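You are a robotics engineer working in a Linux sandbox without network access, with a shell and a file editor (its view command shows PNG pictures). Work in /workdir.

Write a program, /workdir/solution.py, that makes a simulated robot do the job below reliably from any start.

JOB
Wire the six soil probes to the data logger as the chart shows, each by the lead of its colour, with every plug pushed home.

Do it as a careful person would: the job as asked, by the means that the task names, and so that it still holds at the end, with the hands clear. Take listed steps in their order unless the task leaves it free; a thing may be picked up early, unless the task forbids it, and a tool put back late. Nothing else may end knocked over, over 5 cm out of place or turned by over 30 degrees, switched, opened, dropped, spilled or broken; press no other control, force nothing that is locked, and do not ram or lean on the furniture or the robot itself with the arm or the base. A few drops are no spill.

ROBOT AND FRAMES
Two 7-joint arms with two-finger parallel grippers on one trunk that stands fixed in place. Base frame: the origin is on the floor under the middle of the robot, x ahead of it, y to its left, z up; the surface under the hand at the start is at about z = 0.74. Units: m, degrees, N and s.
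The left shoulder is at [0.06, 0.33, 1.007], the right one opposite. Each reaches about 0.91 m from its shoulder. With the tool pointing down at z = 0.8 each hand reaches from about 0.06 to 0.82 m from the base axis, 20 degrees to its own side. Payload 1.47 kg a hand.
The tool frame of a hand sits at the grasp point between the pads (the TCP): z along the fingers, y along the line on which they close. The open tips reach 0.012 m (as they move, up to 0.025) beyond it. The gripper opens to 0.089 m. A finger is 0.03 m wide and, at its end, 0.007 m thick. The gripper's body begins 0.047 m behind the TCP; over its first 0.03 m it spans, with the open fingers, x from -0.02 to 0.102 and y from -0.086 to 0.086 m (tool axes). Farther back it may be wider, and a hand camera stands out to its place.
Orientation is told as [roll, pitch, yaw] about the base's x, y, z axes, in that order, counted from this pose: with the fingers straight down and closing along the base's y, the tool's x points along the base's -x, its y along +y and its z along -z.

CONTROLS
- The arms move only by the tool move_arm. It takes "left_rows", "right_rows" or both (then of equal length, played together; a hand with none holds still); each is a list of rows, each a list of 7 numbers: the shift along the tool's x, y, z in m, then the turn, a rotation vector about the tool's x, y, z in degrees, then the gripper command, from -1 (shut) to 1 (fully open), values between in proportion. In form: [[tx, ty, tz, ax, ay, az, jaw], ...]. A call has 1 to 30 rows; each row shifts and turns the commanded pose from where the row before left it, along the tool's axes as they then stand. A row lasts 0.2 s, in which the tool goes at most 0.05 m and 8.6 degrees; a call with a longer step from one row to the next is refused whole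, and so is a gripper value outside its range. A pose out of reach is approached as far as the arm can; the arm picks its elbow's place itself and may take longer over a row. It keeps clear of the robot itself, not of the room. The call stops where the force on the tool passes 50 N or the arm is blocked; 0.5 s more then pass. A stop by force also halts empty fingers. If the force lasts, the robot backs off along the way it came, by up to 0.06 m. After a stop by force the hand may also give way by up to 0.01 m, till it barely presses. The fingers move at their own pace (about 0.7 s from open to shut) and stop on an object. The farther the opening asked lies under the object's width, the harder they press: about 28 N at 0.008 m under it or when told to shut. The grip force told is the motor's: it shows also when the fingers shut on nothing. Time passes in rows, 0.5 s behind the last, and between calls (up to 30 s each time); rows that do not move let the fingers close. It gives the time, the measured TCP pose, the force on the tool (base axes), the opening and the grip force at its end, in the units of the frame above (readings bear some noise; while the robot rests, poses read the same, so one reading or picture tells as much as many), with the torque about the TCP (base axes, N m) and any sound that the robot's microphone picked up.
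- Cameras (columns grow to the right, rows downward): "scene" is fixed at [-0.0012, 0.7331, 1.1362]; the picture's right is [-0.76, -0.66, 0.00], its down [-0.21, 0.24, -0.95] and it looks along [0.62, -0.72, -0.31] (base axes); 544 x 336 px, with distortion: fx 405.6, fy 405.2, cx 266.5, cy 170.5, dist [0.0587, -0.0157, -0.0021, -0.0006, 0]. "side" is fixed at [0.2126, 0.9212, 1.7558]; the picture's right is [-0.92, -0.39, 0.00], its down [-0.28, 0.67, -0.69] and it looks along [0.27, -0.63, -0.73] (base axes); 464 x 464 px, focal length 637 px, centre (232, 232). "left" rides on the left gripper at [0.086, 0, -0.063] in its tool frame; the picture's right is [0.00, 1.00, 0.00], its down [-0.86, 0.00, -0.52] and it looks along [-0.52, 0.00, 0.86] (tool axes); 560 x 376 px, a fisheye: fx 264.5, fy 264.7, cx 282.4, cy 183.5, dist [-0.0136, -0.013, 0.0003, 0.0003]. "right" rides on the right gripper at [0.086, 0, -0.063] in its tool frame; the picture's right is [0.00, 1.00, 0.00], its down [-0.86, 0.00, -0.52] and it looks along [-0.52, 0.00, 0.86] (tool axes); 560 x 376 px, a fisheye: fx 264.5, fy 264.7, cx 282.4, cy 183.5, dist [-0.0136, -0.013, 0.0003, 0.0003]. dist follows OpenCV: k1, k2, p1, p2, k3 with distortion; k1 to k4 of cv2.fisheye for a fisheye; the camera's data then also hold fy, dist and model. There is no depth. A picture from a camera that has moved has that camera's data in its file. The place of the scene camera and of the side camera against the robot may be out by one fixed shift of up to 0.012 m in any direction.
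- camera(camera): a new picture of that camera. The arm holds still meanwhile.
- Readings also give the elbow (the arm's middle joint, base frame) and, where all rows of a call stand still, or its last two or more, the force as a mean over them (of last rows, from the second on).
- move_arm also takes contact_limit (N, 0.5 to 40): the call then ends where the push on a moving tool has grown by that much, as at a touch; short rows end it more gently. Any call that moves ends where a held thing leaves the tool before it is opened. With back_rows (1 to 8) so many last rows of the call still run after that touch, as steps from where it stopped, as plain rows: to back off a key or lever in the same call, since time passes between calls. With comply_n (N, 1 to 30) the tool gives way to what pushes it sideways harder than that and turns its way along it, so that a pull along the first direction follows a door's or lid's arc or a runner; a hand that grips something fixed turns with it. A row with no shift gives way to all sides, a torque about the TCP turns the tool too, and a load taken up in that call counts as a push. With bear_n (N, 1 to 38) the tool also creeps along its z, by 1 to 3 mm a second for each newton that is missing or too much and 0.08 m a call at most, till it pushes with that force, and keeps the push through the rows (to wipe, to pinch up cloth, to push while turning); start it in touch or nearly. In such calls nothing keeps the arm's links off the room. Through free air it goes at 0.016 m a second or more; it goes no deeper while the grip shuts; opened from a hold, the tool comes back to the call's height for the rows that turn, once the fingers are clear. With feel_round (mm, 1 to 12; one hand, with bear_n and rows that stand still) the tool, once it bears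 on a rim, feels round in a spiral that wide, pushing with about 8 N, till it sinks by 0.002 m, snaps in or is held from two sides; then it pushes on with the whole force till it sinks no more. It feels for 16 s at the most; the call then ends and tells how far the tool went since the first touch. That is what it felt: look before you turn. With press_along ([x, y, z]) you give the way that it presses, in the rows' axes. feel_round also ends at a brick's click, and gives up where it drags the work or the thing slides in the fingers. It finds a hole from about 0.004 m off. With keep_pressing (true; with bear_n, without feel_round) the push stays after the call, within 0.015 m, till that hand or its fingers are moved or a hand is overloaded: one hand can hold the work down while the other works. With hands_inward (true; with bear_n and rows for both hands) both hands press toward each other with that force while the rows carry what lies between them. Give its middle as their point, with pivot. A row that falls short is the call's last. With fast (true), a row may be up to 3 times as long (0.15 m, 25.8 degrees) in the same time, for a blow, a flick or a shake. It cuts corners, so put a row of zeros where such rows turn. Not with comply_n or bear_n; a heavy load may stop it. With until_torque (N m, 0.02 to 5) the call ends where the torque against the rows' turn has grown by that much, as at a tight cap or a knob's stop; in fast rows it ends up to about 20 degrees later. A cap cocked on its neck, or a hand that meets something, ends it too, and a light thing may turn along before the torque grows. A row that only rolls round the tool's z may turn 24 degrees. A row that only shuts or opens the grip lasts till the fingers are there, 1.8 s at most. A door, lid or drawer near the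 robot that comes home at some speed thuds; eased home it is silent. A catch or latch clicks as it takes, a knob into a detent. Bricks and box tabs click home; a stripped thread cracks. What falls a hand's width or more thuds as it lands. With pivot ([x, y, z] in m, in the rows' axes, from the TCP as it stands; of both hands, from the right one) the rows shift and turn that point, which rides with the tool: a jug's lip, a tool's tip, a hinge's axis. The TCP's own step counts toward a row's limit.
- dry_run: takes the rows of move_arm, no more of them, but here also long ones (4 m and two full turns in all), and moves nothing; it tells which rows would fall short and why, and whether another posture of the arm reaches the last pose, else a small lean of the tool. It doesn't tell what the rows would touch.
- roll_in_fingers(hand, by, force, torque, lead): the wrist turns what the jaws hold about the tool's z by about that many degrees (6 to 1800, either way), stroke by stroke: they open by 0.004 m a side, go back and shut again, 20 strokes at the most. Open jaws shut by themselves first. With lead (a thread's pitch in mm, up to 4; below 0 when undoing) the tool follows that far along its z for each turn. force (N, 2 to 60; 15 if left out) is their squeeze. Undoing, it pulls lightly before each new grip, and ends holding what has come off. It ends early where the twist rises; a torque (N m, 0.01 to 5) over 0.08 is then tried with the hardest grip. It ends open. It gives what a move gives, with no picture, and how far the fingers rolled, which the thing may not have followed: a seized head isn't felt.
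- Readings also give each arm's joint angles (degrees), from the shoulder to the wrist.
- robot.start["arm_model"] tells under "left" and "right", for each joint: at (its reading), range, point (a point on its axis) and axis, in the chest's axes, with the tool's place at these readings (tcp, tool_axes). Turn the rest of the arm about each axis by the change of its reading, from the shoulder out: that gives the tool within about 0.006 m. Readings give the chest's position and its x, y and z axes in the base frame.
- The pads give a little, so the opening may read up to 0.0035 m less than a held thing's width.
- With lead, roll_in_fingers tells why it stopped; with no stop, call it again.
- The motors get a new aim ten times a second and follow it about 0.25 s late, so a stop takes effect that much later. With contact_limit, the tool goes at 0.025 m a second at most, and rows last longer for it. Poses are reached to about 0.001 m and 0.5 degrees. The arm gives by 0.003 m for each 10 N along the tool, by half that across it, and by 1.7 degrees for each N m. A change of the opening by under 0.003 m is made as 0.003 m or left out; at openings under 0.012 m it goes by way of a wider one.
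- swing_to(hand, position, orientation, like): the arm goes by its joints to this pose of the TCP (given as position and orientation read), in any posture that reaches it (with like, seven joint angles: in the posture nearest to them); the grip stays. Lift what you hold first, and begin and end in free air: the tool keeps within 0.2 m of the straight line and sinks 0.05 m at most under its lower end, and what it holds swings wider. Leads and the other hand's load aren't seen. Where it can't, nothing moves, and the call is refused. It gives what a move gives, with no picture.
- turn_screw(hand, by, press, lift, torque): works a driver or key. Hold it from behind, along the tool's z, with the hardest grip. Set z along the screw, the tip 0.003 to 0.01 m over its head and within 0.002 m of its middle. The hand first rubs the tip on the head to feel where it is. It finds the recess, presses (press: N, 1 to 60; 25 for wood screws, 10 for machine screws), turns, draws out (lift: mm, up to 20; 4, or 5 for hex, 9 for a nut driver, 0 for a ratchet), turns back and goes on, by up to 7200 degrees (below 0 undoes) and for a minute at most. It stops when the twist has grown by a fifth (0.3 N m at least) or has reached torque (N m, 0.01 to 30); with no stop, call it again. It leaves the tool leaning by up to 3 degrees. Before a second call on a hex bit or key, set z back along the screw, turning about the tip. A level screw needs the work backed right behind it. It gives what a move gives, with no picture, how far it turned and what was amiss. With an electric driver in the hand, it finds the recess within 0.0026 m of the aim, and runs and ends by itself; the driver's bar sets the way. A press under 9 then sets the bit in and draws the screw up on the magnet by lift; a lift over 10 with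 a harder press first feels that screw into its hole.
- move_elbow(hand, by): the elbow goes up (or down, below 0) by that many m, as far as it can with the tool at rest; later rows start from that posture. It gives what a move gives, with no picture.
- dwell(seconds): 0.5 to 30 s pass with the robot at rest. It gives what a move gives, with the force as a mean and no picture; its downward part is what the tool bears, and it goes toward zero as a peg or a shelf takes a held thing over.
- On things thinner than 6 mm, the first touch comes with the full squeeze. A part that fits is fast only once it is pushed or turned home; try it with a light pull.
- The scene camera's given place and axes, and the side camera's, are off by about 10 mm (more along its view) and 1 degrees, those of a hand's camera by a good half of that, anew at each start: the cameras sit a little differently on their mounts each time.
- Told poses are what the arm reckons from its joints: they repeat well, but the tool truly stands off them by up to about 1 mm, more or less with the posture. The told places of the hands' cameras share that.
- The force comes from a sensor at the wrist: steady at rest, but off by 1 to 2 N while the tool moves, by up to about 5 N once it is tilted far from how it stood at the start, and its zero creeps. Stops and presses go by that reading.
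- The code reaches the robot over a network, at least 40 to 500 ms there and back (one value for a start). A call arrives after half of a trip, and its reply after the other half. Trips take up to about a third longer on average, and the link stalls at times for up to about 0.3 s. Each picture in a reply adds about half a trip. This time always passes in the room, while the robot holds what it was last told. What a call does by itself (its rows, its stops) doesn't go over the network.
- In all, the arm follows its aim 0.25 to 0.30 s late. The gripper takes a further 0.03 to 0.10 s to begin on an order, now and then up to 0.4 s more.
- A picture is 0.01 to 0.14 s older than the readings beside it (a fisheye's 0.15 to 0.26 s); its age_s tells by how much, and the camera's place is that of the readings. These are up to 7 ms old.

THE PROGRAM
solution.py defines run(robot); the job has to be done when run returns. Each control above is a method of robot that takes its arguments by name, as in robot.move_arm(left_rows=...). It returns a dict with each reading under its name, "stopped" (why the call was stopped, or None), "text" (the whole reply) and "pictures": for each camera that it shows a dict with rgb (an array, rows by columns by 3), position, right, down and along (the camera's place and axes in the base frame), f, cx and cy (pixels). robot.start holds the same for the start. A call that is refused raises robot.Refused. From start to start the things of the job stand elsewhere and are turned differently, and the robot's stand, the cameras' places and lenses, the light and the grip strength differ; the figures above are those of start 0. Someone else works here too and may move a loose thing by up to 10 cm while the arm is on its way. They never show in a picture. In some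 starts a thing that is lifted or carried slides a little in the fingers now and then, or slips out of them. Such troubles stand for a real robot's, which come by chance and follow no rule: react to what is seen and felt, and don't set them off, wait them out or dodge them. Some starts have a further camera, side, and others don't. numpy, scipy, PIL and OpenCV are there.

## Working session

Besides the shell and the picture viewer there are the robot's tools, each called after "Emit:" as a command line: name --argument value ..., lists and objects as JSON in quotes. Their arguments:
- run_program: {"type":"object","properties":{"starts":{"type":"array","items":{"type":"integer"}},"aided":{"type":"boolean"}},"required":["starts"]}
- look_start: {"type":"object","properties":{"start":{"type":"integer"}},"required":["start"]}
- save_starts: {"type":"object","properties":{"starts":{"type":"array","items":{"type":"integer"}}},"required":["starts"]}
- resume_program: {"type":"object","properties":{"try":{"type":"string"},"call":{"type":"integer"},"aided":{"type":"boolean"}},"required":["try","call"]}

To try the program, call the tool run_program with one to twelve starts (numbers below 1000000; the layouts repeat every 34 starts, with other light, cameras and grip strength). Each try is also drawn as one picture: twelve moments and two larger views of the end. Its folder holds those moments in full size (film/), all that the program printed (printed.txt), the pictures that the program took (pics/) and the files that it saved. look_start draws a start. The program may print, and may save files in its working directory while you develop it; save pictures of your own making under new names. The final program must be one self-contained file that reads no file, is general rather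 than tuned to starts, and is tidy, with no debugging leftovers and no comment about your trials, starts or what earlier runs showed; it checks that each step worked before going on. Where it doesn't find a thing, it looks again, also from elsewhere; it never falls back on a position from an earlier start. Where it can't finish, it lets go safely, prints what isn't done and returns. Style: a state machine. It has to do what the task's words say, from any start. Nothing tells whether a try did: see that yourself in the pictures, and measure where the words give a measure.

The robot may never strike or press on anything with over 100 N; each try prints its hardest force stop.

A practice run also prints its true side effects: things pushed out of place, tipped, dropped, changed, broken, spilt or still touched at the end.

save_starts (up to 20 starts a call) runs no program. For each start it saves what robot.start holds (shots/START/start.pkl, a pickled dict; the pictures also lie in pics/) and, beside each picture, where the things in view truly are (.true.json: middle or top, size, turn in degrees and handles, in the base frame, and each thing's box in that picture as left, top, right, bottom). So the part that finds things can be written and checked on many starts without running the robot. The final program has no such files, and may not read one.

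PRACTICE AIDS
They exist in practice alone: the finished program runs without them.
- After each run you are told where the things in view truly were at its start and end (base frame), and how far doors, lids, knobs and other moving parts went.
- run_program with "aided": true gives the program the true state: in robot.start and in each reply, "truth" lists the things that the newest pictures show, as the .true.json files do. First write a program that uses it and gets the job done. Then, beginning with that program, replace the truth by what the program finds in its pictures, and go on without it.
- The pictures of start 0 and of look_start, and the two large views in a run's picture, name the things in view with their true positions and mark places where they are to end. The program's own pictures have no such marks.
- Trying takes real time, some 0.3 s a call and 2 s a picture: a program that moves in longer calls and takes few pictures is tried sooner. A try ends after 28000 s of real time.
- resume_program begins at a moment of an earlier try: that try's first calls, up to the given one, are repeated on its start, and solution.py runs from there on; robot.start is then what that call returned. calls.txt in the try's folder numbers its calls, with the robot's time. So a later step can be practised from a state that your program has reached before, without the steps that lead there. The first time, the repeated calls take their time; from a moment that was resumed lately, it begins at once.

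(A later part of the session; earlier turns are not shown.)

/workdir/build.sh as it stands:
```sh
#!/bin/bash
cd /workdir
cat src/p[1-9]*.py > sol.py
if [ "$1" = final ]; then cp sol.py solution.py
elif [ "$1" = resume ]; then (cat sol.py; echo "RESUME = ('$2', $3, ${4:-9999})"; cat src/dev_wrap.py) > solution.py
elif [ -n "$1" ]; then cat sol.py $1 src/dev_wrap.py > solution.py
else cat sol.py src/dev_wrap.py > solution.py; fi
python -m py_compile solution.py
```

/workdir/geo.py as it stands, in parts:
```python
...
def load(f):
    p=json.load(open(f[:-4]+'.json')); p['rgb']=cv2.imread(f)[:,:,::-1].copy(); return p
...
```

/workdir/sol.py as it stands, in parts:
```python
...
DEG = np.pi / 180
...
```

```bash
cd /workdir && cat src/p7_job.py && cat src/dev_wrap.py
```

```text
# ---------------------------------------------------------------- the job

SURVEY_STATIONS = [  # from the logger: back and to the arm's own side; then height, lean and outward yaw
    (0.18, 0.00, 0.95, 45, 0), (0.17, 0.02, 0.92, 20, 25), (0.16, 0.17, 0.93, 35, 20), (0.14, 0.12, 0.92, 0, 10),
    (0.17, 0.13, 0.94, -20, 20), (0.17, 0.03, 0.92, 0, 50), (0.20, 0.03, 0.94, -10, 85)]
TABLE_STATIONS = SURVEY_STATIONS[3:]
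STATION_SHIFTS = np.array([[0, 0, 0], [-0.03, 0.05, 0.02], [0.02, -0.04, 0.01]])
BARREL_GAPS = (0.0115, 0.0138)  # what the gripper reads with a barrel, and nothing else, between its pads
EMPTY_GAP = 0.0015
POKES = np.array(  # to the right and up
    [[0, 0.5], [0, 2.7], [0, -1.7], [2.2, 0.5], [-2.2, 0.5], [0, 4.9], [0, -3.9], [0, 0.5]]) / 1000
SECOND_HOLD = np.array([0.0105, 0, -0.018])  # the barrel's middle in the hand's frame, when it is taken in a socket
MOST_TROUBLES, MOST_STEPS = 30, 400


class State(Enum):
    SURVEY = auto()    # find the boxes, read the chart, find the plugs
    PLAN = auto()      # choose the next plug, its socket and the arm
    SEARCH = auto()    # look for plugs that are missing
    LOOK = auto()      # see the plug afresh from above
    RAKE = auto()      # draw it away from a box
    GRIP = auto()
    PUT_DOWN = auto()  # lay it where it can be gripped better
    CARRY = auto()
    AIM = auto()       # measure the socket's place
    FEEL = auto()      # find the hole with the pin
    PUSH = auto()
    REGRIP = auto()    # take the plug anew where it sticks in its socket
    RELEASE = auto()
    RECOVER = auto()
    INSPECT = auto()
    FINISH = auto()
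    END = auto()


class Job:
    """The state machine. The method of a state's name does its step and returns the next state."""

    def __init__(self, robot):
        readings = dict(robot.start)
        self.arms = {hand: Arm(robot, hand, readings) for hand in HANDS}
        self.arm = self.arms["left"]  # the arm at work; the other one is parked
        self.middle = np.array([0.62, 0.05, TABLE_Z])  # where the work centres, until the logger is found
        self.bench = self.route = None
        self.held = None  # the plug in the hand's frame
        self.overhead = None  # the last view of the plug from above
        self.unloaded = None  # the force and the torque that the sensor reads just before the pin touches
        self.failed = None  # the state that ran into the last trouble
        self.steps = self.troubles = self.searches = self.regrips = 0

    def step(self, state):
        self.steps += 1
        left = min(MOST_STEPS - self.steps, MOST_TROUBLES - self.troubles)
        if left < (0 if self.held is None else -10):
            state = State.FINISH
        try:
            return getattr(self, state.name.lower())()
        except Trouble as trouble:
            print(f"{state.name}: {trouble}")
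            self.troubles, self.failed = self.troubles + 1, state
            return State.END if state is State.FINISH else State.RECOVER

    # ------------------------------------------------------------ looking about

    def engage(self, arm, posture, place, axes, rest=0):
        """Brings an empty hand to a pose in free air, with the other hand out of its way."""
        if arm is not self.arm:
            self.arm.park(parking(self.arm.side, self.middle))
            self.arm = arm
        arm.adopt(posture, place, axes)
        arm.travel(place, axes, rest)

    def tour(self, arm, stations, shift):
        """The views from these stations."""
        for number, (back, aside, z, lean, yaw) in enumerate(stations):
            place = at_height(self.middle + [-back, arm.side * aside, 0], z) + shift
            least = arm.side * arm.model.azimuth(place) + (45 if arm.hand == "right" else 30) * DEG
            axes = attitude(arm.side * max(yaw * DEG, least), lean * DEG)
            place = arm.model.within_reach(place, axes)
            if number == 0:
                self.engage(arm, ELBOW_UP[arm.hand], place, axes, rest=3)
            else:
                arm.travel(place, axes, rest=3)
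            yield arm.look()

    def find_the_boxes(self):
        arm, boxes, views = self.arms["right"], {}, []
        for x, y in ((0.45, 0.04), (0.43, 0.14), (0.45, -0.06), (0.39, 0.08), (0.50, 0.0)):
            self.engage(arm, ELBOW_UP["right"], np.array([x, y, 1.0]), attitude(0, 45 * DEG), rest=3)
            views.append(arm.look())
            loggers = find_boxes(views[-1], "logger")
            if loggers:
                self.middle = boxes.setdefault(LOGGER, loggers[0]).middle
                for planter in find_boxes(views[-1], "planter"):
                    boxes.setdefault(LOGGER + (1 if planter.middle[1] < self.middle[1] else -1), planter)
            if len(boxes) == 3:
                return [boxes[i] for i in range(3)], views
        raise Trouble("the logger and the planters are not all in sight")

    def survey(self):
        boxes, chart_views = self.find_the_boxes()
        shift = STATION_SHIFTS[self.troubles % len(STATION_SHIFTS)]
        tours = {hand: list(self.tour(arm, SURVEY_STATIONS, shift)) for hand, arm in self.arms.items()}
        views = chart_views + tours["right"] + tours["left"]
        boxes, mounts, misses = calibrate(views, boxes)
        if np.median(np.concatenate(misses)) > 0.6:
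            raise Trouble("the views of the sockets don't agree")
        points = table_grid(boxes)[::4, ::4]
        for hand, arm in self.arms.items():
            table = np.vstack([view.sample(points)[open_table(view, points, boxes)] for view in tours[hand]])
            arm.mount, arm.grey = mounts[hand], np.median(np.log(table + 6), 0)
        for view in views:
            view.grey = self.arms[view.hand].grey
        for box in boxes:
            box.labels = learn_labels(views, box)
        sockets = read_chart(chart_views + [tour[0] for tour in tours.values()], boxes)
        if sockets is None:
            raise Trouble("the chart can't be read")
        self.bench, self.first_boxes = Bench(self.arms, boxes, sockets), list(boxes)
        plugs = [plug for tour in tours.values() for view in tour[-len(TABLE_STATIONS):]
                 for plug in self.bench.update(view)]
        self.bench.front = min([plug.middle[0] for plug in plugs if plug.score > 0.85], default=self.bench.front)
        return State.PLAN

    def search(self):
        if self.searches >= 2 * len(STATION_SHIFTS):
            return State.FINISH
        arm = self.arm if self.searches % 2 == 0 else self.arms[HANDS[self.arm.hand == HANDS[0]]]
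        shift = STATION_SHIFTS[self.searches // 2]
        self.searches += 1
        for view in self.tour(arm, TABLE_STATIONS, shift):
            if self.bench.update(view):
                break
        return State.PLAN

    def track(self, number):
        """Measures a box's place anew. Returns how far it has moved, and the view."""
        arm, box, filled = self.arm, self.bench.boxes[number], self.bench.filled(number)
        for step in (np.zeros(3), 0.025 * (UP - box.inward + box.across), 0.025 * (UP - box.inward - 2 * box.across)):
            if step.any():
                arm.shift(step, rest=3, contact_limit=6)
            view = arm.look()
            found = track_box(view, box, filled) or track_box(view, search_box(view, box), filled)
            if found:
                self.bench.place_box(number, found)
                return norm(found.sockets - box.sockets).max(), view
        raise Trouble(f"the sockets of a {box.kind} are not in sight")

    # ------------------------------------------------------------ on the table

    def plan(self):
        if all(socket.done for socket in self.bench.sockets):
            return State.INSPECT
        self.route = self.bench.next_route()
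        if self.route is None:
            return State.SEARCH
        self.bench.attempts[self.route.plug.colour] += 1
        return State.LOOK

    def look(self):
        bench, route = self.bench, self.route
        place, axes = route.pose
        place = route.arm.model.within_reach(at_height(place, TRAVEL_Z), axes)
        self.engage(route.arm, route.posture, place, axes, rest=3)
        bench.stance = route.arm, route.posture
        if abs(self.arm.gap - GRIP_GAP) > 0.002:
            self.arm.set_gap(GRIP_GAP)
        self.overhead = self.arm.look()
        bench.forget(route.plug)
        plug = min((plug for plug in bench.update(self.overhead) if plug.colour == route.plug.colour),
                   key=lambda plug: norm(plug.middle - route.plug.middle) - 0.02 * plug.score, default=None)
        if plug is None or norm(plug.middle - route.plug.middle) > 0.025:
            return State.PLAN
        plug, *_ = plugs = [fit_plug([self.overhead], seen, np.array([0.01, 0.01, 0.0005, 0.3, 0.02]))
                            for seen in [plug, *bench.neighbours(plug)]]
        for fitted in plugs:
            if fitted.score > 0.5:
                bench.note(bench.resting(fitted))
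        self.route = bench.route(bench.resting(plug), route.socket)
        if self.route is None:
            return State.PLAN
        if bench.stance != (self.route.arm, self.route.posture) or self.arm.angle_to(self.route.pose[1]) > 35 * DEG:
            return State.LOOK
        return State.GRIP if self.route.grip else State.RAKE

    def rake(self):
        arm, (place, axes) = self.arm, self.route.pose
        arm.move((place + 0.1 * UP, axes))
        arm.set_gap(0)
        arm.move((place + 0.018 * UP, axes), contact_limit=4)
        arm.feel_toward(place + 0.0015 * UP, 3, 0.0015)
        arm.feel_toward(arm.aim[0] + self.route.stroke, 8, 0.004)
        arm.rise()
        arm.set_gap(GRIP_GAP)
        self.bench.missed_places.append(place + FINGER_DEPTH * axes[:, 2])
        self.bench.forget(self.route.plug)
        self.bench.note(replace(self.route.plug, middle=self.route.plug.middle + 0.8 * self.route.stroke))
        return State.PLAN

    def grip(self):
        bench, route, arm = self.bench, self.route, self.arm
        place, axes = route.pose
        arm.move((place - 0.1 * axes[:, 2], axes))
        arm.move((place - 0.04 * axes[:, 2], axes), rest=2, contact_limit=6)
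        plug = fit_plug([self.overhead, arm.look()], route.plug, np.array([0.005, 0.005, 0.001, 0.2, 0.05]))
        if plug.score < 0.4 or norm(plug.middle - route.plug.middle) > 0.006:
            raise Trouble(f"the {plug.colour} plug is not where it was")
        plug = bench.resting(plug)
        place, axes = bench.grip_pose(plug, route.grip)
        if not self.close_on(place, axes):
            bench.missed_places.append(place + FINGER_DEPTH * axes[:, 2])
            raise Trouble(f"the fingers don't get the {plug.colour} plug alone")
        bench.forget(plug)
        held = plug.seen_from(arm.place, hand_frame(arm.axes))
        self.held = replace(held, middle=held.middle * [1, 0, 1], yaw=0.0)
        if plug.clutter[(PLUG_SPAN > -route.grip.ahead) & (PLUG_SPAN < 28)].max(initial=0) > 0.5:
            arm.shift(0.002 * UP - 0.035 * heading(plug.yaw), contact_limit=6)
        if route.spot is not None:
            return State.PUT_DOWN
        if arm.gap < BARREL_GAPS[0] or (held.middle - 0.009 * held.axis)[2] < -FINGER_DEPTH:
            bench.missed_places.append(place + FINGER_DEPTH * axes[:, 2])
            raise Trouble(f"the {plug.colour} plug is not held well enough to be pushed")
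        return State.CARRY

    def close_on(self, place, axes):
        """Feels down to the table round a plug and shuts the fingers. Returns whether they hold one thing."""
        arm, back = self.arm, -axes[:, 2]
        arm.move((place + 0.018 * back, axes), contact_limit=6)
        if not arm.feel_toward(place + 0.006 * back, 4, 0.002):
            arm.feel_toward(place - 0.003 * back, 4, 0.0008)
        arm.shift(0.0007 * UP)
        if arm.place[2] - place[2] > 0.006:
            return False
        arm.set_gap(0)
        if arm.gap > BARREL_GAPS[1]:  # a lead that lies beside the plug may be caught too
            arm.set_gap(GRIP_GAP)
            arm.move((place + 0.0045 * UP, axes))
            arm.set_gap(0)
        return EMPTY_GAP < arm.gap < BARREL_GAPS[1]

    def check_hold(self):
        if self.arm.gap < EMPTY_GAP:
            raise Trouble(f"the {self.held.colour} plug has slipped out of the fingers")

    def put_down(self):
        bench, arm, spot = self.bench, self.arm, self.route.spot
        place, axes = bench.grip_pose(spot, replace(self.route.grip, aside=0))
        arm.move(*bench.carry_path(arm.pose, (place + 0.015 * UP, axes)), contact_limit=6)
        self.check_hold()
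        arm.feel_toward(place + 0.001 * UP, 3, 0.001)
        arm.set_gap(GRIP_GAP)
        self.held = None
        bench.note(spot)
        bench.used_spots.append(spot)
        self.route = bench.route(spot, self.route.socket)
        return State.LOOK if self.route else State.PLAN

    # ------------------------------------------------------------ into the socket

    def socket_pose(self, depth):
        return self.bench.socket_pose(self.route.socket, self.held, self.route.twist.roll, depth)

    @property
    def box(self):
        return self.bench.boxes[self.route.socket.box]

    @property
    def offset(self):
        """How far the socket lies to the right of its box's middle."""
        return (self.bench.place_of(self.route.socket) - self.box.middle) @ self.box.across

    def pin(self):
        """The tip of the held plug."""
        return self.arm.place + hand_frame(self.arm.axes) @ self.held.tip

    def depth(self):
        """How deep the pin is in its socket, if the plug still sits in the fingers as it was gripped."""
        return (self.pin() - self.bench.place_of(self.route.socket)) @ self.box.inward

    def carry(self):
        place, axes = self.socket_pose(-STANDOFF)
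        self.arm.move(*self.bench.carry_path(self.arm.pose, (place + 0.055 * UP, axes)), rest=3, contact_limit=9)
        self.check_hold()
        return State.AIM

    def aim(self):
        return State.CARRY if self.track(self.route.socket.box)[0] > 0.012 else State.FEEL

    def feel(self):
        """Pokes for the hole, gently, and never so far that the fingers could reach the box."""
        arm, box = self.arm, self.box
        place, axes = self.socket_pose(-0.004)
        arm.move(self.socket_pose(-STANDOFF), (place, axes), rest=2, contact_limit=6)
        self.unloaded, self.regrips = (arm.force, arm.torque), 0
        for right, up in POKES:
            self.check_hold()
            start, arm.aim = place + right * box.across + up * UP, arm.pose
            arm.play(arm.steps((start, axes), (start + 0.012 * box.inward, axes), stride=0.001), contact_limit=6)
            if self.pin_is_caught():
                return State.PUSH
            arm.shift(-(self.depth() + 0.005) * box.inward)
        self.bench.missed_sockets.append((self.route.socket, *self.bench.stance))
        raise Trouble(f"the {self.held.colour} plug doesn't find its socket")

    def pin_is_caught(self):
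        """A pin that is in the hole doesn't follow the hand sideways."""
        arm, box = self.arm, self.box
        outward, before = np.copysign(1, self.offset) * box.across, arm.force
        arm.play(arm.steps((arm.aim[0] - 0.0032 * outward - 0.0007 * box.inward, arm.aim[1]), stride=0.002), rest=2)
        load = arm.force - self.unloaded[0]
        return max(load @ outward, (arm.force - before) @ outward) > 1.5 + 0.15 * max(0, -load @ box.inward)

    def push(self):
        """Pushes till the plug snaps home. Twisted to and fro, it goes in with less force than would shift the box.

        The farther a socket lies from its box's middle, the less force it takes to turn the box away.
        So the pin also bears down, and toward the middle.
        """
        arm, box = self.arm, self.box
        most, wanted = 16.5 - 45 * abs(self.offset), 40 * self.offset * box.across + 3 * UP
        arm.heard = ""
        for force in np.minimum(most - 2.5 + 0.75 * np.arange(8), most):
            self.check_hold()
            mouth = self.pin() - self.depth() * box.inward
            load = arm.force - self.unloaded[0]
            moment = arm.torque - self.unloaded[1] - np.cross(mouth - arm.place, load)
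            shift, turn = (part - (part @ box.inward) * box.inward for part in ((load - wanted) / 3000, 8 * moment))
            arm.twist(mouth, box.inward, force - self.unloaded[0] @ box.inward, self.route.twist.swing,
                      np.clip(shift, -0.0015, 0.0015), np.clip(turn, -0.6, 0.6))
            if "snap" in arm.heard:
                return State.RELEASE
            if self.depth() > PIN_LENGTH + 0.001:
                break
        return State.REGRIP

    def regrip(self):
        """A plug that is slow to go in creeps back in the fingers, till they would touch the box."""
        bench, arm, socket = self.bench, self.arm, self.route.socket
        self.regrips += 1
        arm.set_gap(GRIP_GAP)
        self.draw_back()
        plug = bench.stuck(self.track(socket.box)[1], socket)
        if plug is None:
            raise Trouble(f"the {socket.colour} plug has fallen off its socket")
        if self.regrips > 3 or norm(self.box.sockets - self.first_boxes[socket.box].sockets).max() > 0.02:
            self.held, socket.done = None, True
            return State.PLAN
        self.held = replace(self.held, middle=SECOND_HOLD, rise=-self.route.grip.lean * DEG)
        place, axes = self.socket_pose((plug.tip - bench.place_of(socket)) @ self.box.inward)
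        arm.move((place + 0.03 * UP, axes), (place, axes), rest=2, contact_limit=4)
        self.unloaded = arm.force, arm.torque
        arm.set_gap(0)
        return State.PUSH

    def draw_back(self):
        """Takes the open fingers off a plug in a socket, to where the camera sees the box."""
        arm, inward = self.arm, self.box.inward
        arm.aim = arm.pose
        arm.move((arm.place - 0.003 * inward, arm.axes), (arm.place + 0.045 * UP - 0.025 * inward, arm.axes), rest=2)

    def release(self):
        socket = self.route.socket
        self.held, socket.done, socket.home, self.searches = None, True, True, 0
        self.bench.attempts[socket.colour] = 0
        self.arm.set_gap(GRIP_GAP)
        self.draw_back()
        self.track(socket.box)
        return State.PLAN

    # ------------------------------------------------------------ setbacks and the end

    def recover(self):
        """Lays down what the hand still holds, and looks at the table again."""
        bench, arm, route = self.bench, self.arm, self.route
        arm.aim = arm.pose
        at_socket = self.failed in (State.FEEL, State.PUSH)
        if self.held and at_socket and arm.gap < EMPTY_GAP:
            return State.REGRIP
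        if self.held and arm.jaw == -1 and arm.gap > EMPTY_GAP:
            if at_socket:
                arm.move(self.socket_pose(-2 * STANDOFF), contact_limit=8)
            if self.failed not in (State.PUT_DOWN, State.RECOVER):
                plug = Plug(route.plug.colour, at_height(arm.place, route.plug.middle[2]), attitude_angles(arm.axes)[0])
                relay = bench.relay_route([replace(route, plug=plug, pose=arm.pose)], route.socket)
                self.route = replace(route, spot=relay.spot if relay else route.plug)
                return State.PUT_DOWN
            arm.feel_toward(at_height(arm.place, bench.table_z + FINGER_DEPTH), 4, 0.003)
        if abs(arm.gap - GRIP_GAP) > 0.002:
            arm.set_gap(GRIP_GAP)
        if self.held:
            self.held, self.searches = None, 0
        arm.rise()
        if bench is None:
            return State.SURVEY
        bench.update(arm.look())
        return State.PLAN

    def inspect(self):
        """Looks whether every plug is still in its socket."""
        bench = self.bench
        for number in (0, 1, 2) if self.arm.hand == "left" else (2, 1, 0):
            box = bench.boxes[number]
            arm = self.arm if number == LOGGER else self.arms["left" if number < LOGGER else "right"]
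            place = at_height(box.middle - 0.11 * box.inward, TRAVEL_Z)
            axes = attitude(arm.model.azimuth(place) + arm.side * 45 * DEG, 20 * DEG)
            self.engage(arm, ELBOW_UP[arm.hand], arm.model.within_reach(place, axes), axes, rest=3)
            view = self.track(number)[1]
            for socket in bench.sockets:
                if socket.box == number and bench.is_bare(view, socket):
                    socket.done = socket.home = False
        return State.FINISH if all(socket.done for socket in bench.sockets) else State.PLAN

    def finish(self):
        arm = self.arm
        arm.set_gap(GRIP_GAP)
        arm.park(parking(arm.side, self.middle))
        if self.bench is None:
            print("Not done: no probe is wired.")
        else:
            for socket in self.bench.sockets:
                if not socket.home:
                    print(f"Not done: the {socket.colour} plug is not home in its {self.bench.boxes[socket.box].kind}.")
        return State.END


def run(robot):
    job, state = Job(robot), State.SURVEY
    while state is not State.END:
        state = job.step(state)


# DEV ONLY
import pickle as _pickle, time as _time, contextlib as _ctx, traceback as _tb, sys as _sys
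class _Logged:
    def __init__(s, robot):
        s._r = robot; s.start = robot.start; s.Refused = robot.Refused; s.log = []; s._keep('start', {}, robot.start)
    def _keep(s, name, k, r):
        c = dict(r); c['pictures'] = {h: {a: (cv2.imencode('.png', np.ascontiguousarray(b))[1] if a == 'rgb' else b) for a, b in p.items()} for h, p in (r.get('pictures') or {}).items() if h in HANDS}
        s.log.append((name, k, c))
    def __getattr__(s, name):
        f = getattr(s._r, name)
        def call(**k):
            try: r = f(**k)
            except s._r.Refused as e:
                s.log.append((name, k, str(e))); print(f'  #{len(s.log)-1} {name} REFUSED {e}'); raise
            s._keep(name, k, r); n = len(s.log) - 1
            h = k.get('hand') or ('left' if 'left_rows' in k else 'right')
            if name == 'camera': print(f'  #{n} camera {k["camera"]}')
            elif name == 'dry_run': print(f'  #{n} dry', r['text'][:300].replace('\n', ' | '))
            else:
                extra = [l[:60] for l in r['text'].split('\n') if not l.startswith(('left_', 'right_', 'chest', 'time_s')) and 'joints allow' not in l]
                print(f'  #{n} {name[:5]} {h[0]} {len(k.get(h+"_rows", []))}', r[h+'_position'], r[h+'_orientation'], 'q', np.round(r[h+'_joint angles']).astype(int).tolist(), 'F', r[h+'_contact_force'], 'gap', r[h+'_finger_gap'], 't', r['time_s'], '>> ' + ' | '.join(extra) if extra else '')
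            return r
        return call
import os as _os, zlib as _zlib, io as _io
class _P(_pickle.Pickler):
    def persistent_id(s, o):
        if isinstance(o, _Logged): return 'robot'
        if isinstance(o, dict) and 'left_position' in o: return 'readings'
        if isinstance(o, np.ndarray) and o.dtype == float and o.ndim == 3 and o.shape[1] > 200: return ('points', o[0, 0].copy(), o.shape)
        if isinstance(o, State): return ('state', o.name)
        if isinstance(o, type) and o.__module__ == Job.__module__: return ('class', o.__name__)
class _U(_pickle.Unpickler):
    def persistent_load(s, p):
        if p == 'robot': return s.robot
        if p == 'readings': return s.readings
        if p[0] == 'state': return State[p[1]]
        if p[0] == 'class': return globals()[p[1]]
        return grid(p[1], heading(0), heading(np.pi / 2), np.arange(p[2][1]) * MAP_STEP, np.arange(p[2][0]) * MAP_STEP)
def _snap(job, state):
    _os.makedirs('snap', exist_ok=True); b = _io.BytesIO(); _P(b).dump((job, state, list((k, v) for k, v in job.arm.readings.items() if k != 'pictures')))
    open(f'snap/{len(job.arm.robot.log) - 1}.pkl', 'wb').write(_zlib.compress(b.getvalue(), 1))
def _unsnap(robot, run, call):
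    u = _U(_io.BytesIO(_zlib.decompress(open(f'/workdir/runs/{run}/snap/{call}.pkl', 'rb').read()))); u.robot = robot; u.readings = {}
    job, state, items = u.load(); u.readings.update(items); return job, state
_step = Job.step
def _logged_step(s, state):
    r = s.route; t = _time.process_time(); np.set_printoptions(precision=4, suppress=True, linewidth=200)
    d = ''
    if state.name in ('LOOK', 'GRIP', 'RAKE') and r:
        p = r.plug; d = f"{p.colour} {p.middle} yaw {p.yaw/DEG:.0f} sc {p.score:.2f} c {r.cost:.2f} > {r.socket.box}.{r.socket.number} {r.arm.hand} sw {r.posture.swivel/DEG:.0f} grip {r.grip and tuple(vars(r.grip).values())} roll {r.twist and str(r.twist.roll)+'/'+str(r.twist.swing)}" + ('' if r.spot is None else f" spot {r.spot.middle} {r.spot.yaw/DEG:.0f}")
    if state.name == 'PLAN': d = ' '.join(f'[{b.middle[0]:.4f} {b.middle[1]:.4f} {b.middle[2]:.4f} {b.yaw/DEG:.1f}]' for b in s.bench.boxes)
    print(' ==', state.name, d, f'(cpu {t:.0f})')
    global _job; _job = s
    _snap(s, state)
    return _step(s, state)
Job.step = _logged_step
_caught, _twist, _stuck, _track = Job.pin_is_caught, Arm.twist, Bench.stuck, Job.track
def _pin(s):
    global _job; _job = s
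    d, b, o = s.depth(), s.arm.force, np.copysign(1, s.offset) * s.box.across; r = _caught(s); f = s.arm.force
    print('  depth', d, (f - b) @ o, (f - s.unloaded[0]) @ o, (s.unloaded[0] - f) @ s.box.inward); return r
def _tw(s, point, along, force, *a):
    _twist(s, point, along, force, *a); j = _job
    print('  push', force, j.depth() * 1000, (s.force - j.unloaded[0]) @ np.column_stack([j.box.inward, j.box.across, UP]))
def _st(s, view, socket):
    p = _stuck(s, view, socket); print('  seen', socket.box, socket.number, p and f'{1000 * (p.middle - s.seated(socket).middle) @ s.boxes[socket.box].inward:.1f} {p.score:.2f}'); return p
def _tr(s, n):
    global _job; _job = s
    r = _track(s, n); print('  moved', r[0]); return r
Job.pin_is_caught, Arm.twist, Bench.stuck, Job.track = _pin, _tw, _st, _tr
_run = run
if 'RESUME' in globals():
    def _run(robot):
        job, state = _unsnap(robot, *RESUME[:2]); robot.log += [robot.log[0]] * RESUME[1]; n = 0
        while state is not State.END and n < RESUME[2]: state = job.step(state); n += 1
def run(robot):
    r = _Logged(robot); t = _time.time()
    with open('out.txt', 'w', buffering=1) as f, _ctx.redirect_stdout(f):
        try: _run(r)
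        except Exception: _tb.print_exc(file=f)
    _pickle.dump(r.log, open('log.pkl', 'wb'))
    L = [l for l in open('out.txt') if not l.startswith(' ')]
    print(''.join(l for l in L if not l.startswith('Not done'))[-400:], sum(l.startswith('Not done') for l in L), 'not done', len(r.log), 'calls', round(_time.time() - t), 's')
```

```bash
cd /workdir && cat top.py dev.py snapl.py sl.py lg.sh show.py && ls runs | tail -20 && ls shots | wc -l
```

```text
import sys,re
from dev import *
import sol
def tops(run,ns=None,step=0.0025):
    txt=open(glob.glob(f'/workdir/runs/{run}')[0]+'/out.txt').read()
    m=re.search(r'== PLAN \[.*?\] \[(\S+) (\S+)',txt); x,y=float(m.group(1)),float(m.group(2))
    pts=sol.grid(np.array([x+0.03,y+0.45,0.745]),np.array([0,-1.,0]),np.array([-1.,0,0]),np.arange(0,0.9,step),np.arange(0,0.39,step))
    G=[(int(a),b+'>'+c) for a,b,c in re.findall(r'#(\d+) camera \w+\n == GRIP (\w+).*?> (\S+)',txt)]
    V={v.n:v for v in views(run)}; out=[]
    for n,l in G:
        if ns and n not in ns: continue
        v=V[n]; im=(v.sample(pts)*v.shows(pts)[...,None]).astype(np.uint8)
        out.append(label(np.ascontiguousarray(im),f'{n} {l}'))
    return out
if __name__=='__main__':
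    ims=[]
    for r in sys.argv[1:]: ims+=tops(r)[:12]
    save(ims,4)
import pickle, numpy as np, cv2, json, glob, time
from sol import *
np.set_printoptions(precision=4,suppress=True,linewidth=200)
def find(run): return run if run.startswith('runs/') else sorted(glob.glob(f'/workdir/runs/{run}'))[-1]
def log(run):
    L=pickle.load(open(find(run)+'/log.pkl','rb'))
    for n,k,r in L:
        if isinstance(r,dict):
            for p in r['pictures'].values(): p['rgb']=cv2.imdecode(p['rgb'],1) if p['rgb'].ndim<3 else p['rgb']
    return L
def views(run):
    out=[]; last=None
    for i,(n,k,r) in enumerate(log(run)):
        if n=='camera' and k['camera'] in HANDS:
            h=k['camera']; v=View(r['pictures'][h],h,np.zeros(6)); v.n=i; v.last=last; out.append(v)
        elif isinstance(r,dict) and 'left_position' in r: last=r
    return out
def save(ims,cols,f='v/a.png',scale=1):
    ims=[np.clip(i,0,255).astype(np.uint8) for i in ims]; ims=[np.dstack([i]*3) if i.ndim==2 else i for i in ims]
    h=max(i.shape[0] for i in ims); w=max(i.shape[1] for i in ims); M=np.zeros((-(-len(ims)//cols)*(h+2),cols*(w+2),3),np.uint8)
    for k,i in enumerate(ims):
        r,c=divmod(k,cols); M[r*(h+2):r*(h+2)+i.shape[0],c*(w+2):c*(w+2)+i.shape[1]]=i
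    cv2.imwrite('/workdir/'+f,cv2.resize(M[:,:,::-1],None,fx=scale,fy=scale,interpolation=cv2.INTER_CUBIC if scale>=1 else cv2.INTER_AREA))
def label(im,t):
    im=np.ascontiguousarray(np.clip(im,0,255).astype(np.uint8)); im=np.dstack([im]*3) if im.ndim==2 else im
    cv2.putText(im,str(t),(2,11),0,0.4,(0,255,255),1); return im
import sys, types, pickle, zlib, io
from dev import *
import sol
def load(run, call):
    g = dict(vars(sol)); g['__name__'] = 'sol'
    src = open('/workdir/src/dev_wrap.py').read().split('_step = Job.step')[0]
    exec(src, g)
    class R: Refused = Exception
    return g['_unsnap'](R(), run, call)
import sys,re,glob
run=sys.argv[1]; a=int(sys.argv[2]) if len(sys.argv)>2 else 0; b=int(sys.argv[3]) if len(sys.argv)>3 else 99999
n=0; last=None; push=[]; line=''
def flush():
    global line
    if line: print(line)
    line=''
for l in open(sorted(glob.glob(f'/workdir/runs/{run}'))[-1]+'/out.txt'):
    m=re.match(r'  #(\d+)',l)
    if m:
        n=int(m.group(1))
        if a<=n<=b and 'left the t' in l: line+=' SLIP'
        if a<=n<=b and 'snap' in l: line+=' SNAP'
        continue
    l=re.sub(r' +',' ',re.sub(r' \(cpu.*','',l.rstrip()))
    if l.startswith(' == PLAN'):
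        v=[[float(x) for x in g.split()] for g in re.findall(r'\[(.*?)\]',l)]
        if last is None: last=v; print('boxes',[(round(x[0],3),round(x[1],3),x[3]) for x in v])
        for i,(p,q) in enumerate(zip(last,v)):
            if abs(p[0]-q[0])+abs(p[1]-q[1])>0.002 or abs(p[3]-q[3])>1:
                if a<=n<=b: line+=f' BOX{i} {1000*(q[0]-p[0]):+.0f} {1000*(q[1]-p[1]):+.0f} {q[3]-p[3]:+.1f}'
                last[i]=q
        continue
    if not a<=n<=b: continue
    if l.startswith((' == GRIP',' == RAKE')):
        flush(); m=re.match(r' == (\w+) (\w+) \[ ?(\S+) (\S+) \S+ ?\] yaw (\S+) sc (\S+) c (\S+) > (\S+) (\w)\w+ sw (\S+) grip (.*?) roll (\S+)( spot)?',l); g=m.groups()
        line=f"{n} {g[1]} {float(g[2]):.3f},{float(g[3]):.3f},{g[4]} c{g[6]} >{g[7]} {g[8]}{g[9]} {g[10].replace(' ','') if g[0]=='GRIP' else 'RAKE'}"+(f' r{g[11]}' if g[11] not in ('0','None','0/12') else '')+(' relay' if g[12] else '')
    elif l.startswith(' depth'): line+=f' d{float(l.split()[1])*1000:.1f}'+('' if len(l.split())<5 else f'({max(float(l.split()[2]),float(l.split()[3])):.1f}|{float(l.split()[4]):.0f})')
    elif l.startswith(' push'): line+=f' {float(l.split()[2]):.1f}'
    elif l.startswith(' moved'): line+=f' MOVED{float(l.split()[1])*1000:.0f}' if float(l.split()[1])>0.004 else ''
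    elif l.startswith(' seen'): line+=' @'+l.split()[3]
    elif l.startswith((' == SEARCH',' == REGRIP',' == INSPECT',' == FINISH')): line+=' '+l.split()[1]
    elif not l.startswith(' '): line+=f' !{n} '+l[:70]
flush()
#!/bin/bash
# lg.sh RUN from to : compact log
awk -v a=$2 -v b=$3 '/^  #/{n=substr($1,2)+0} n>=a&&n<=b' runs/$1*/out.txt | sed -E 's/q \[([^]]*), (-?[0-9]+)\]/q7 \2/; s/stopped in row ([0-9]+) \((left|right) hand\): the force on the tool ch[a-z ]*/STOP\1/; s/move_ //; s/, / /g' | cut -c1-${4:-170}
import sys
from dev import *
run=sys.argv[1]; ns=[int(a) for a in sys.argv[2].split(',')]; crop=eval(sys.argv[3]) if len(sys.argv)>3 else None; sc=float(sys.argv[4]) if len(sys.argv)>4 else 1
V={v.n:v for v in views(run)}
ns=[min(V,key=lambda k:abs(k-n)) for n in ns]
ims=[V[n].rgb if not crop else V[n].rgb[crop[1]:crop[3],crop[0]:crop[2]] for n in ns]
ims=[label(cv2.resize(i[::-1,::-1],None,fx=sc,fy=sc,interpolation=cv2.INTER_CUBIC),n) for i,n in zip(ims,ns)]
save(ims,max(1,min(len(ims),1200//ims[0].shape[1])))
060_start0
061_start0
062_start25
062_start29
062_start36
063_start36
064_start1
064_start10
064_start11
064_start12
064_start13
064_start17
064_start3
064_start4
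064_start5
064_start6
064_start7
064_start8
065_start13
066_start13
40
```

```bash
cd /workdir && cat src/p4_chart.py && sed -n 75,210p src/p2_sockets.py
```

```text
# ---------------------------------------------------------------- the chart

@dataclass
class Socket:
    """A socket by its box and its number on that box, and the colour of the lead that belongs in it."""
    box: int
    number: int
    colour: str
    done: bool = False  # a plug is in it, and stays there
    home: bool = False


def chart_rows(view, logger):
    """Guesses at the two ends of each colour's bar on the chart, and at the step from row to row.

    The white bar hardly shows, so there is one guess for each row that is left for it.
    """
    step = 0.001
    points = grid(at_height(logger.middle + 0.13 * logger.inward, TABLE_Z), heading(-np.pi / 2),
                  -heading(0, 60 * DEG), np.arange(-0.32, 0.32, step), np.arange(-0.4, -0.04, step))
    maps, bars = colour_maps(view, points, step), {}
    for colour in [name for name in HUES if name != "white"]:
        mask = cv2.morphologyEx((maps[colour] > 0.7).astype(np.uint8), cv2.MORPH_OPEN, np.ones((7, 25), np.uint8))
        mask = cv2.morphologyEx(mask, cv2.MORPH_CLOSE, np.ones((1, 75), np.uint8))
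        _, labels, sizes, _ = cv2.connectedComponentsWithStats(mask)
        for label, (left, _, width, height, area) in enumerate(sizes):
            if 150 < width < 270 and 10 < area / width < 30 and height < 45:
                rows, columns = np.nonzero(labels == label)
                ends = np.array([left, left + width - 1])
                bars[colour] = points[np.polyval(np.polyfit(columns, rows, 1), ends).round().astype(int), ends]
    if len(bars) < len(HUES) - 1:
        return []
    ends = np.array(list(bars.values()))
    drops = ends[:, :, 2].mean(1).max() - ends[:, :, 2].mean(1)
    numbers = np.round(drops / np.median(np.diff(np.sort(drops)))).astype(int)
    pitch, top = np.polyfit(numbers, ends.reshape(-1, 6), 1).reshape(2, 2, 3)
    free = [n for n in range(numbers.max() - 5, 6) if n not in numbers]
    return [({**bars, "white": top + n * pitch}, pitch) for n in free]


def glyph_match(view, centre, right, down, box, number):
    """How much the sign at a place on the chart looks like the label over a socket."""
    cell = np.arange(-0.017, 0.017, FACE_STEP)
    sign = view.sample(grid(centre, right, down, cell, cell)).mean(2)
    return likeness(-sign if box.kind == "logger" else sign, box.labels[number]).max()


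def read_chart(views, boxes):
    """The twelve sockets with their colours, or None where the views don't tell them for sure.

    The letters and digits on the chart are matched with the labels over the sockets.
    """
    places = [[(b, n) for b, box in enumerate(boxes) for n in range(len(box.sockets)) if box.kind == kind]
              for kind in ("planter", "logger")]

    def match_table(view, bars, pitch):
        table = np.zeros((2, len(HUES), 6))
        for side, row, column in np.ndindex(table.shape):
            left, right = bars[list(HUES)[row]]
            b, n = places[side][column]
            table[side, row, column] = glyph_match(
                view, left + (right - left) * (-0.185, 1.19)[side], (right - left) / 0.19,
                pitch[side] / 0.025, boxes[b], n)
        return table

    tables = []
    for view in views:
        guesses = [match_table(view, *guess) for guess in chart_rows(view, boxes[LOGGER])]
        if guesses:
            tables.append(max(guesses, key=lambda table: table.max(2).sum()))
    sockets = []
    for side, table in zip(places, np.max(tables, 0) if tables else []):
        rows, columns = linear_sum_assignment(table, maximize=True)
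        if np.sum((table.argmax(1) != columns) | (table[rows, columns] < 0.65)) > 1:
            return None
        sockets += [Socket(*side[column], colour) for colour, column in zip(HUES, columns)]
    return sockets or None



def find_boxes(view, kind):
    """All boxes of a kind whose whole socket row is in view, the clearest first."""
    z = TABLE_Z + SOCKET_HEIGHT
    rings = []
    for x in np.arange(view.place[0] + 0.1, 0.88, 0.04):
        points = grid(np.array([x, view.place[1], z]), heading(-np.pi / 2), -UP,
                      np.arange(-0.5, 0.5, 0.001), np.arange(-0.04, 0.04, 0.001))
        match = ring_likeness(view.sample(points), kind, 0.001)
        for peak in zip(*np.nonzero((match > 0.62) & (match == maximum_filter(match, 9)))):
            ray = points[peak] - view.place
            place = view.place + ray * (z - view.place[2]) / ray[2]
            if abs(place[0] - x) < 0.03:
                rings.append((match[peak], place))
    scores, places = [], []
    for score, place in sorted(rings, key=lambda ring: -ring[0]):
        if all(norm(place - other) > 0.008 for other in places):
            scores.append(score)
            places.append(place)
    count, pitch = Box.SHAPES[kind][:2]
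    found = []
    for first in places:
        for last in places:
            span = last - first
            yaw = np.arctan2(span[0], -span[1])
            if abs(norm(span) / (pitch * (count - 1)) - 1) < 0.1 and abs(yaw) < 45 * DEG:
                misses = norm(np.linspace(first, last, count)[:, None] - np.array(places))
                if misses.min(1).max() < 0.006:
                    found.append((np.take(scores, misses.argmin(1)).mean(), Box(kind, (first + last) / 2, yaw)))
    return [box for _, box in sorted(found, key=lambda entry: -entry[0])]


def find_mark(view, box, place, reach, label=None):
    """The pixel of the socket ring, or of the given label, within reach of its expected place, or None."""
    ray = place - view.place
    if not view.shows(place) or unit(ray) @ box.inward < 0.4 or norm(ray) > 0.6:
        return None
    points = box.face(place, reach + 0.0125)
    patch = view.sample(points)
    match = ring_likeness(patch, box.kind, FACE_STEP) if label is None else likeness(patch.mean(2), label)
    i, j = np.unravel_index(match.argmax(), match.shape)
    if match[i, j] < (0.72 if label is None else 0.82) or match[i - 1:i + 2, j - 1:j + 2].min() <= 0:
        return None
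    down, right = ((a - c) / (2 * (a - 2 * b + c) - 1e-9)
                   for a, b, c in (match[i - 1:i + 2, j], match[i, j - 1:j + 2]))
    return view.pixel(points[i, j] + FACE_STEP * (right * box.across - down * UP))


def find_marks(view, box, reach, filled=()):
    """The numbers and the pixels of those of the box's marks that the view shows."""
    models = [None] * len(box.sockets) + box.labels
    pixels = [None if i in filled else find_mark(view, box, place, reach, model)
              for i, (place, model) in enumerate(zip(box.marks, models))]
    seen = [i for i, pixel in enumerate(pixels) if pixel is not None]
    return seen, np.array([pixels[i] for i in seen]).reshape(-1, 2)


def learn_labels(views, box):
    """Pictures of the labels over the sockets, which stay in sight when the sockets are filled."""
    labels = []
    for socket in box.sockets:
        patches = [view.sample(box.face(socket + LABEL_HEIGHT * UP, 0.012)).mean(2)
                   for view in views if find_mark(view, box, socket, 0.002) is not None]
        if not patches:
            raise Trouble(f"a socket of a {box.kind} is not in sight")
        labels.append(np.median([(patch - patch.mean()) / (patch.std() + 1) for patch in patches], 0))
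    return labels


def track_box(view, box, filled):
    """The box where the view shows it, if that is near where it was. Else None."""
    change = np.zeros(3)

    def moved(change):
        return box.moved(np.insert(change, 2, 0))

    def misses(change):
        return view.pixel(moved(change).marks[seen]) - pixels

    for reach in (0.014, 0.004):
        seen, pixels = find_marks(view, moved(change), reach, filled)
        if not seen:
            return None
        change = least_squares(lambda x: np.r_[misses(x).ravel() / 0.4, x / [0.005, 0.005, 0.01]],
                               change, loss="soft_l1", x_scale=0.001).x
    sure = len(seen) > 1 or norm(change[:2]) < 0.003
    return moved(change) if sure and np.median(norm(misses(change))) < 1.5 else None


def search_box(view, box):
    """The box at the place round about where its row of labels fits best."""
    best, found = 0, box
    offsets = np.round((box.sockets - box.middle) @ box.across * 1000).astype(int)
    sideways = np.arange(-0.27, 0.27, 0.001)
    for ahead in np.arange(-0.12, 0.121, 0.005):
        for turn in np.arange(-30, 31, 6) * DEG:
            guess = box.moved([*ahead * box.inward, turn])
            strip = view.sample(grid(guess.middle + LABEL_HEIGHT * UP, guess.across, -UP, sideways,
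                                     np.arange(-0.015, 0.0151, 0.001))).mean(2)
            match = sum(np.roll(likeness(strip, label[::2, ::2]).max(0), -offset)
                        for label, offset in zip(box.labels, offsets))
            if match.max() > best:
                best, found = match.max(), guess.moved([*sideways[match.argmax()] * guess.across, 0])
    return found


def calibrate(views, boxes):
    """Fits the boxes' places and the cameras' mounts to all views.

    Returns the boxes, the mounts by hand, and for each view the misses of its rings in pixels.
    """
    def unpack(x):
        mounts = dict(zip(HANDS, x[:12].reshape(2, 6)))
        for view in views:
            view.remount(mounts[view.hand])
        return [box.moved(change) for box, change in zip(boxes, x[12:].reshape(-1, 4))], mounts

    def misses(x):
        sockets = [box.sockets for box in unpack(x)[0]]
        return [np.vstack([view.pixel(row[seen]) - pixels for row, (seen, pixels) in zip(sockets, found)])
                for view, found in zip(views, rings)]

    def residuals(x):
        return np.r_[np.vstack(misses(x)).ravel() / 0.4, x[:12] / np.tile(np.repeat([0.006, 0.012], 3), 2),
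                     x[12:] / 0.05]

    x = np.zeros(12 + 4 * len(boxes))
    for reach in (0.016, 0.006, 0.003):
        fitted = unpack(x)[0]
        rings = [[find_marks(view, box, reach) for box in fitted] for view in views]
        x = least_squares(residuals, x, loss="cauchy", x_scale=0.001).x
    return *unpack(x), [norm(miss) for miss in misses(x)]
```

```bash
cd /workdir && ./build.sh && python top.py 064_start4 && ls start0/pics
```

```text
000_left.json
000_left.png
000_right.json
000_right.png
000_scene.json
000_scene.png
000_side.json
000_side.png
```

View /workdir/v/a.png

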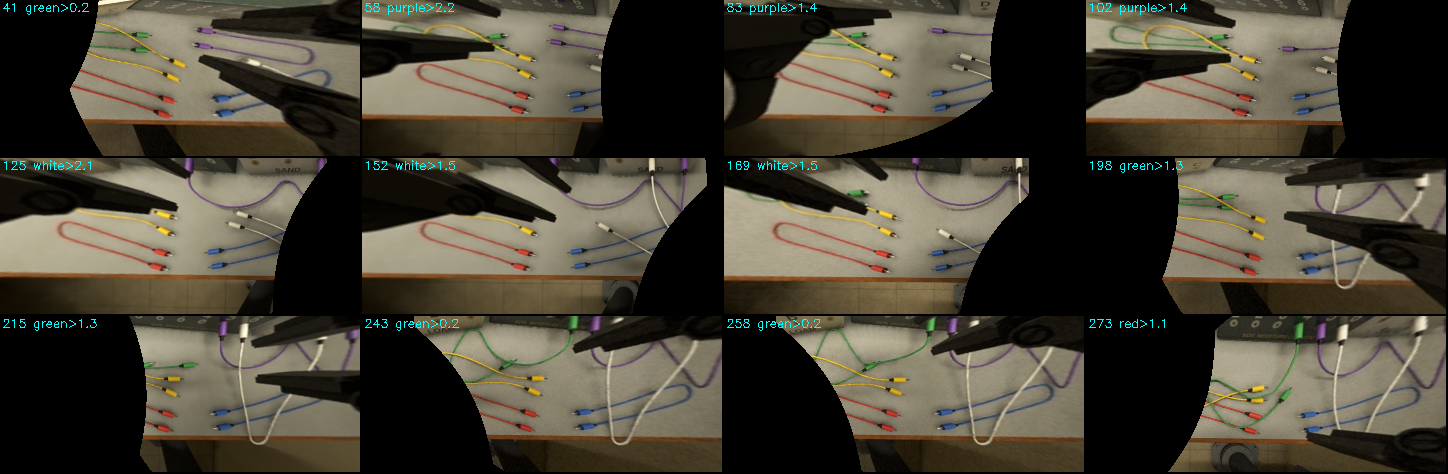

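```bash
cd /workdir && ls shots/1 shots/1/pics | head -20; python - <<'E'
import json
d=json.load(open('/workdir/shots/1/pics/000_side.true.json')) if __import__('os').path.exists('/workdir/shots/1/pics/000_side.true.json') else json.load(open('/workdir/shots/1/pics/000_scene.true.json'))
print(type(d)); 
for t in (d if isinstance(d,list) else d.items()): print(str(t)[:200])
E
cat gaps.py | head -30; ls *.py | tr '\n' ' '
```

```text
shots/1:
pics
start.pkl

shots/1/pics:
000_left.json
000_left.png
000_left.true.json
000_right.json
000_right.png
000_right.true.json
000_scene.json
000_scene.png
000_scene.true.json
000_side.json
000_side.png
000_side.true.json
<class 'dict'>
('time_s', 0.0)
('things', [{'name': 'probe lead', 'centre': [0.305, 0.198, 0.742], 'corners': [[0.35, 0.069, 0.746], [0.296, 0.319, 0.743], [0.267, 0.314, 0.739], [0.313, 0.061, 0.746]], 'top_z': 0.746, 'box': [255,
import sys,re,glob,collections
R=collections.defaultdict(list)
for d in sorted(sum([glob.glob(f'runs/{a}') for a in sys.argv[1:]],[])):
    T=open(d+'/out.txt').read()
    for m in re.finditer(r' == GRIP \w+.*?grip \((.*?)\)(.*?)(?=\n ==)',T,re.S):
        g=[int(x) for x in m.group(1).split(',')]; gaps=re.findall(r'gap (\S+)',m.group(2)); zs=re.findall(r'#\d+ move_ . \d+ \[\S+ \S+ (\S+)\]',m.group(2))
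        if gaps: R[(g[2],'roll' if abs(g[1])>7 else '', 'lean%d'%g[0])].append(f"{float(gaps[-1])*1000:.1f}"+('!' if 'GRIP:' in m.group(2) else ''))
for k in sorted(R): print(k,dict(collections.Counter(R[k])))
cam.py dev.py e.py e1.py e2.py e3.py ed.py gaps.py geo.py kin.py mont.py pushes.py pw.py replay.py show.py sl.py snapl.py sock.py sol.py solution.py t11.py t12.py t13.py t14.py t15.py t16.py t17.py t18.py t19.py t20.py t21.py t22.py t23.py t_clear.py t_held.py t_plan.py t_seat.py t_second.py top.py x1.py x_crit.py x_exp.py x_fall.py x_hold.py x_jab.py x_lib.py x_low.py x_poke.py x_rake.py x_shape.py x_survey.py x_tap.py x_thr.py x_tw.py x_wr.py xb.py 
```

```bash
cd /workdir && python - <<'E'
import json,collections
d=json.load(open('/workdir/shots/1/pics/000_side.true.json'))
for t in d['things']: print({k:v for k,v in t.items() if k not in('box','corners')})
E
cat t_plan.py | head -50
```

```text
{'name': 'probe lead', 'centre': [0.305, 0.198, 0.742], 'top_z': 0.746}
{'name': 'probe plug', 'centre': [0.317, 0.038, 0.746], 'size': [0.013, 0.013, 0.052], 'yaw': -169.0, 'tilt': 90, 'foot_top_z': [0.739, 0.754]}
{'name': 'probe plug', 'centre': [0.355, 0.045, 0.746], 'size': [0.013, 0.013, 0.052], 'yaw': -169.0, 'tilt': 90, 'foot_top_z': [0.739, 0.754]}
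{'name': 'probe lead', 'centre': [0.453, 0.228, 0.743], 'top_z': 0.747}
{'name': 'probe plug', 'centre': [0.404, 0.073, 0.747], 'size': [0.013, 0.013, 0.052], 'yaw': -136.0, 'tilt': 89, 'foot_top_z': [0.74, 0.753]}
{'name': 'probe plug', 'centre': [0.446, 0.068, 0.747], 'size': [0.013, 0.013, 0.052], 'yaw': -34.0, 'tilt': 89, 'foot_top_z': [0.739, 0.754]}
{'name': 'probe lead', 'centre': [0.406, 0.137, 0.743], 'top_z': 0.746}
{'name': 'probe plug', 'centre': [0.465, -0.016, 0.746], 'size': [0.013, 0.013, 0.052], 'yaw': -161.0, 'tilt': 90, 'foot_top_z': [0.74, 0.753]}
{'name': 'probe plug', 'centre': [0.496, 0.01, 0.746], 'size': [0.013, 0.013, 0.052], 'yaw': 32.0, 'tilt': 90, 'foot_top_z': [0.74, 0.753]}
{'name': 'probe lead', 'centre': [0.369, -0.243, 0.744], 'top_z': 0.747}
{'name': 'probe plug', 'centre': [0.318, -0.088, 0.746], 'size': [0.013, 0.013, 0.052], 'yaw': -164.0, 'tilt': 90, 'foot_top_z': [0.739, 0.754]}
{'name': 'probe plug', 'centre': [0.354, -0.085, 0.746], 'size': [0.013, 0.013, 0.052], 'yaw': -176.0, 'tilt': 90, 'foot_top_z': [0.739, 0.754]}
{'name': 'probe lead', 'centre': [0.381, -0.234, 0.744], 'top_z': 0.746}
{'name': 'probe plug', 'centre': [0.41, -0.076, 0.746], 'size': [0.013, 0.013, 0.052], 'yaw': 156.0, 'tilt': 90, 'foot_top_z': [0.74, 0.753]}
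{'name': 'probe plug', 'centre': [0.448, -0.088, 0.746], 'size': [0.013, 0.013, 0.052], 'yaw': 165.0, 'tilt': 90, 'foot_top_z': [0.74, 0.753]}
{'name': 'probe lead', 'centre': [0.553, -0.288, 0.742], 'top_z': 0.746}
from dev import *
import snapl, glob, os
for run in ['059_start0','059_start25','059_start29','059_start36']:
    n=sorted(int(os.path.basename(f)[:-4]) for f in glob.glob(f'runs/{run}/snap/*.pkl'))[1]
    job,state=snapl.load(run,n); b=job.bench; b.known_twists={}; b.used_spots=[]
    t=time.time(); r=b.next_route(); print(run, time.time()-t, r.plug.colour, r.grip, r.twist, r.cost)
    for so in b.sockets:
        if (so.box,so.number) in ((0,2),(1,0),(1,5),(2,0)):
            p=b.wanted(so.colour); ro=[b.route(q,so) for q in p]
            print(' ',so.box,so.number,[(round(c,2),t.roll,t.swing) for c,t in b.twists(so,7)[:3]],[x and (round(x.cost,2),x.arm.hand[0],x.twist and x.twist.roll,x.spot is not None) for x in ro])
    print(time.time()-t)
```

```bash
cd /workdir && cat > t_lay.py <<'E'
from dev import *
import snapl, glob, os, sys
def first(run):
    n=sorted(int(os.path.basename(f)[:-4]) for f in glob.glob(f'runs/{run}/snap/*.pkl'))
    for k in n:
        job,state=snapl.load(run,k)
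        if state.name=='PLAN': return job
if __name__=='__main__':
  for run in sorted(os.path.basename(r) for r in glob.glob('runs/064*')+glob.glob('runs/062*')):
    b=first(run).bench; L=b.boxes[1]
    f=lambda p:(round(-1000*(p-L.middle)@L.inward),round(-1000*(p-L.middle)@L.across))
    print(run[9:], 'yaw%.0f'%(L.yaw/DEG), 'P',f(b.boxes[0].middle),f(b.boxes[2].middle),' '.join(c[0]+':'+'|'.join('%d,%d'%f(p.middle) for p in sorted(b.loose[c],key=lambda p:-p.middle[0])) for c in ('green','yellow','red','purple','white','blue')))
E
python t_lay.py
```

```text
Traceback (most recent call last):
  File "/workdir/t_lay.py", line 10, in <module>
    b=first(run).bench; L=b.boxes[1]
      ^^^^^^^^^^^^^^^^
AttributeError: 'NoneType' object has no attribute 'bench'
```

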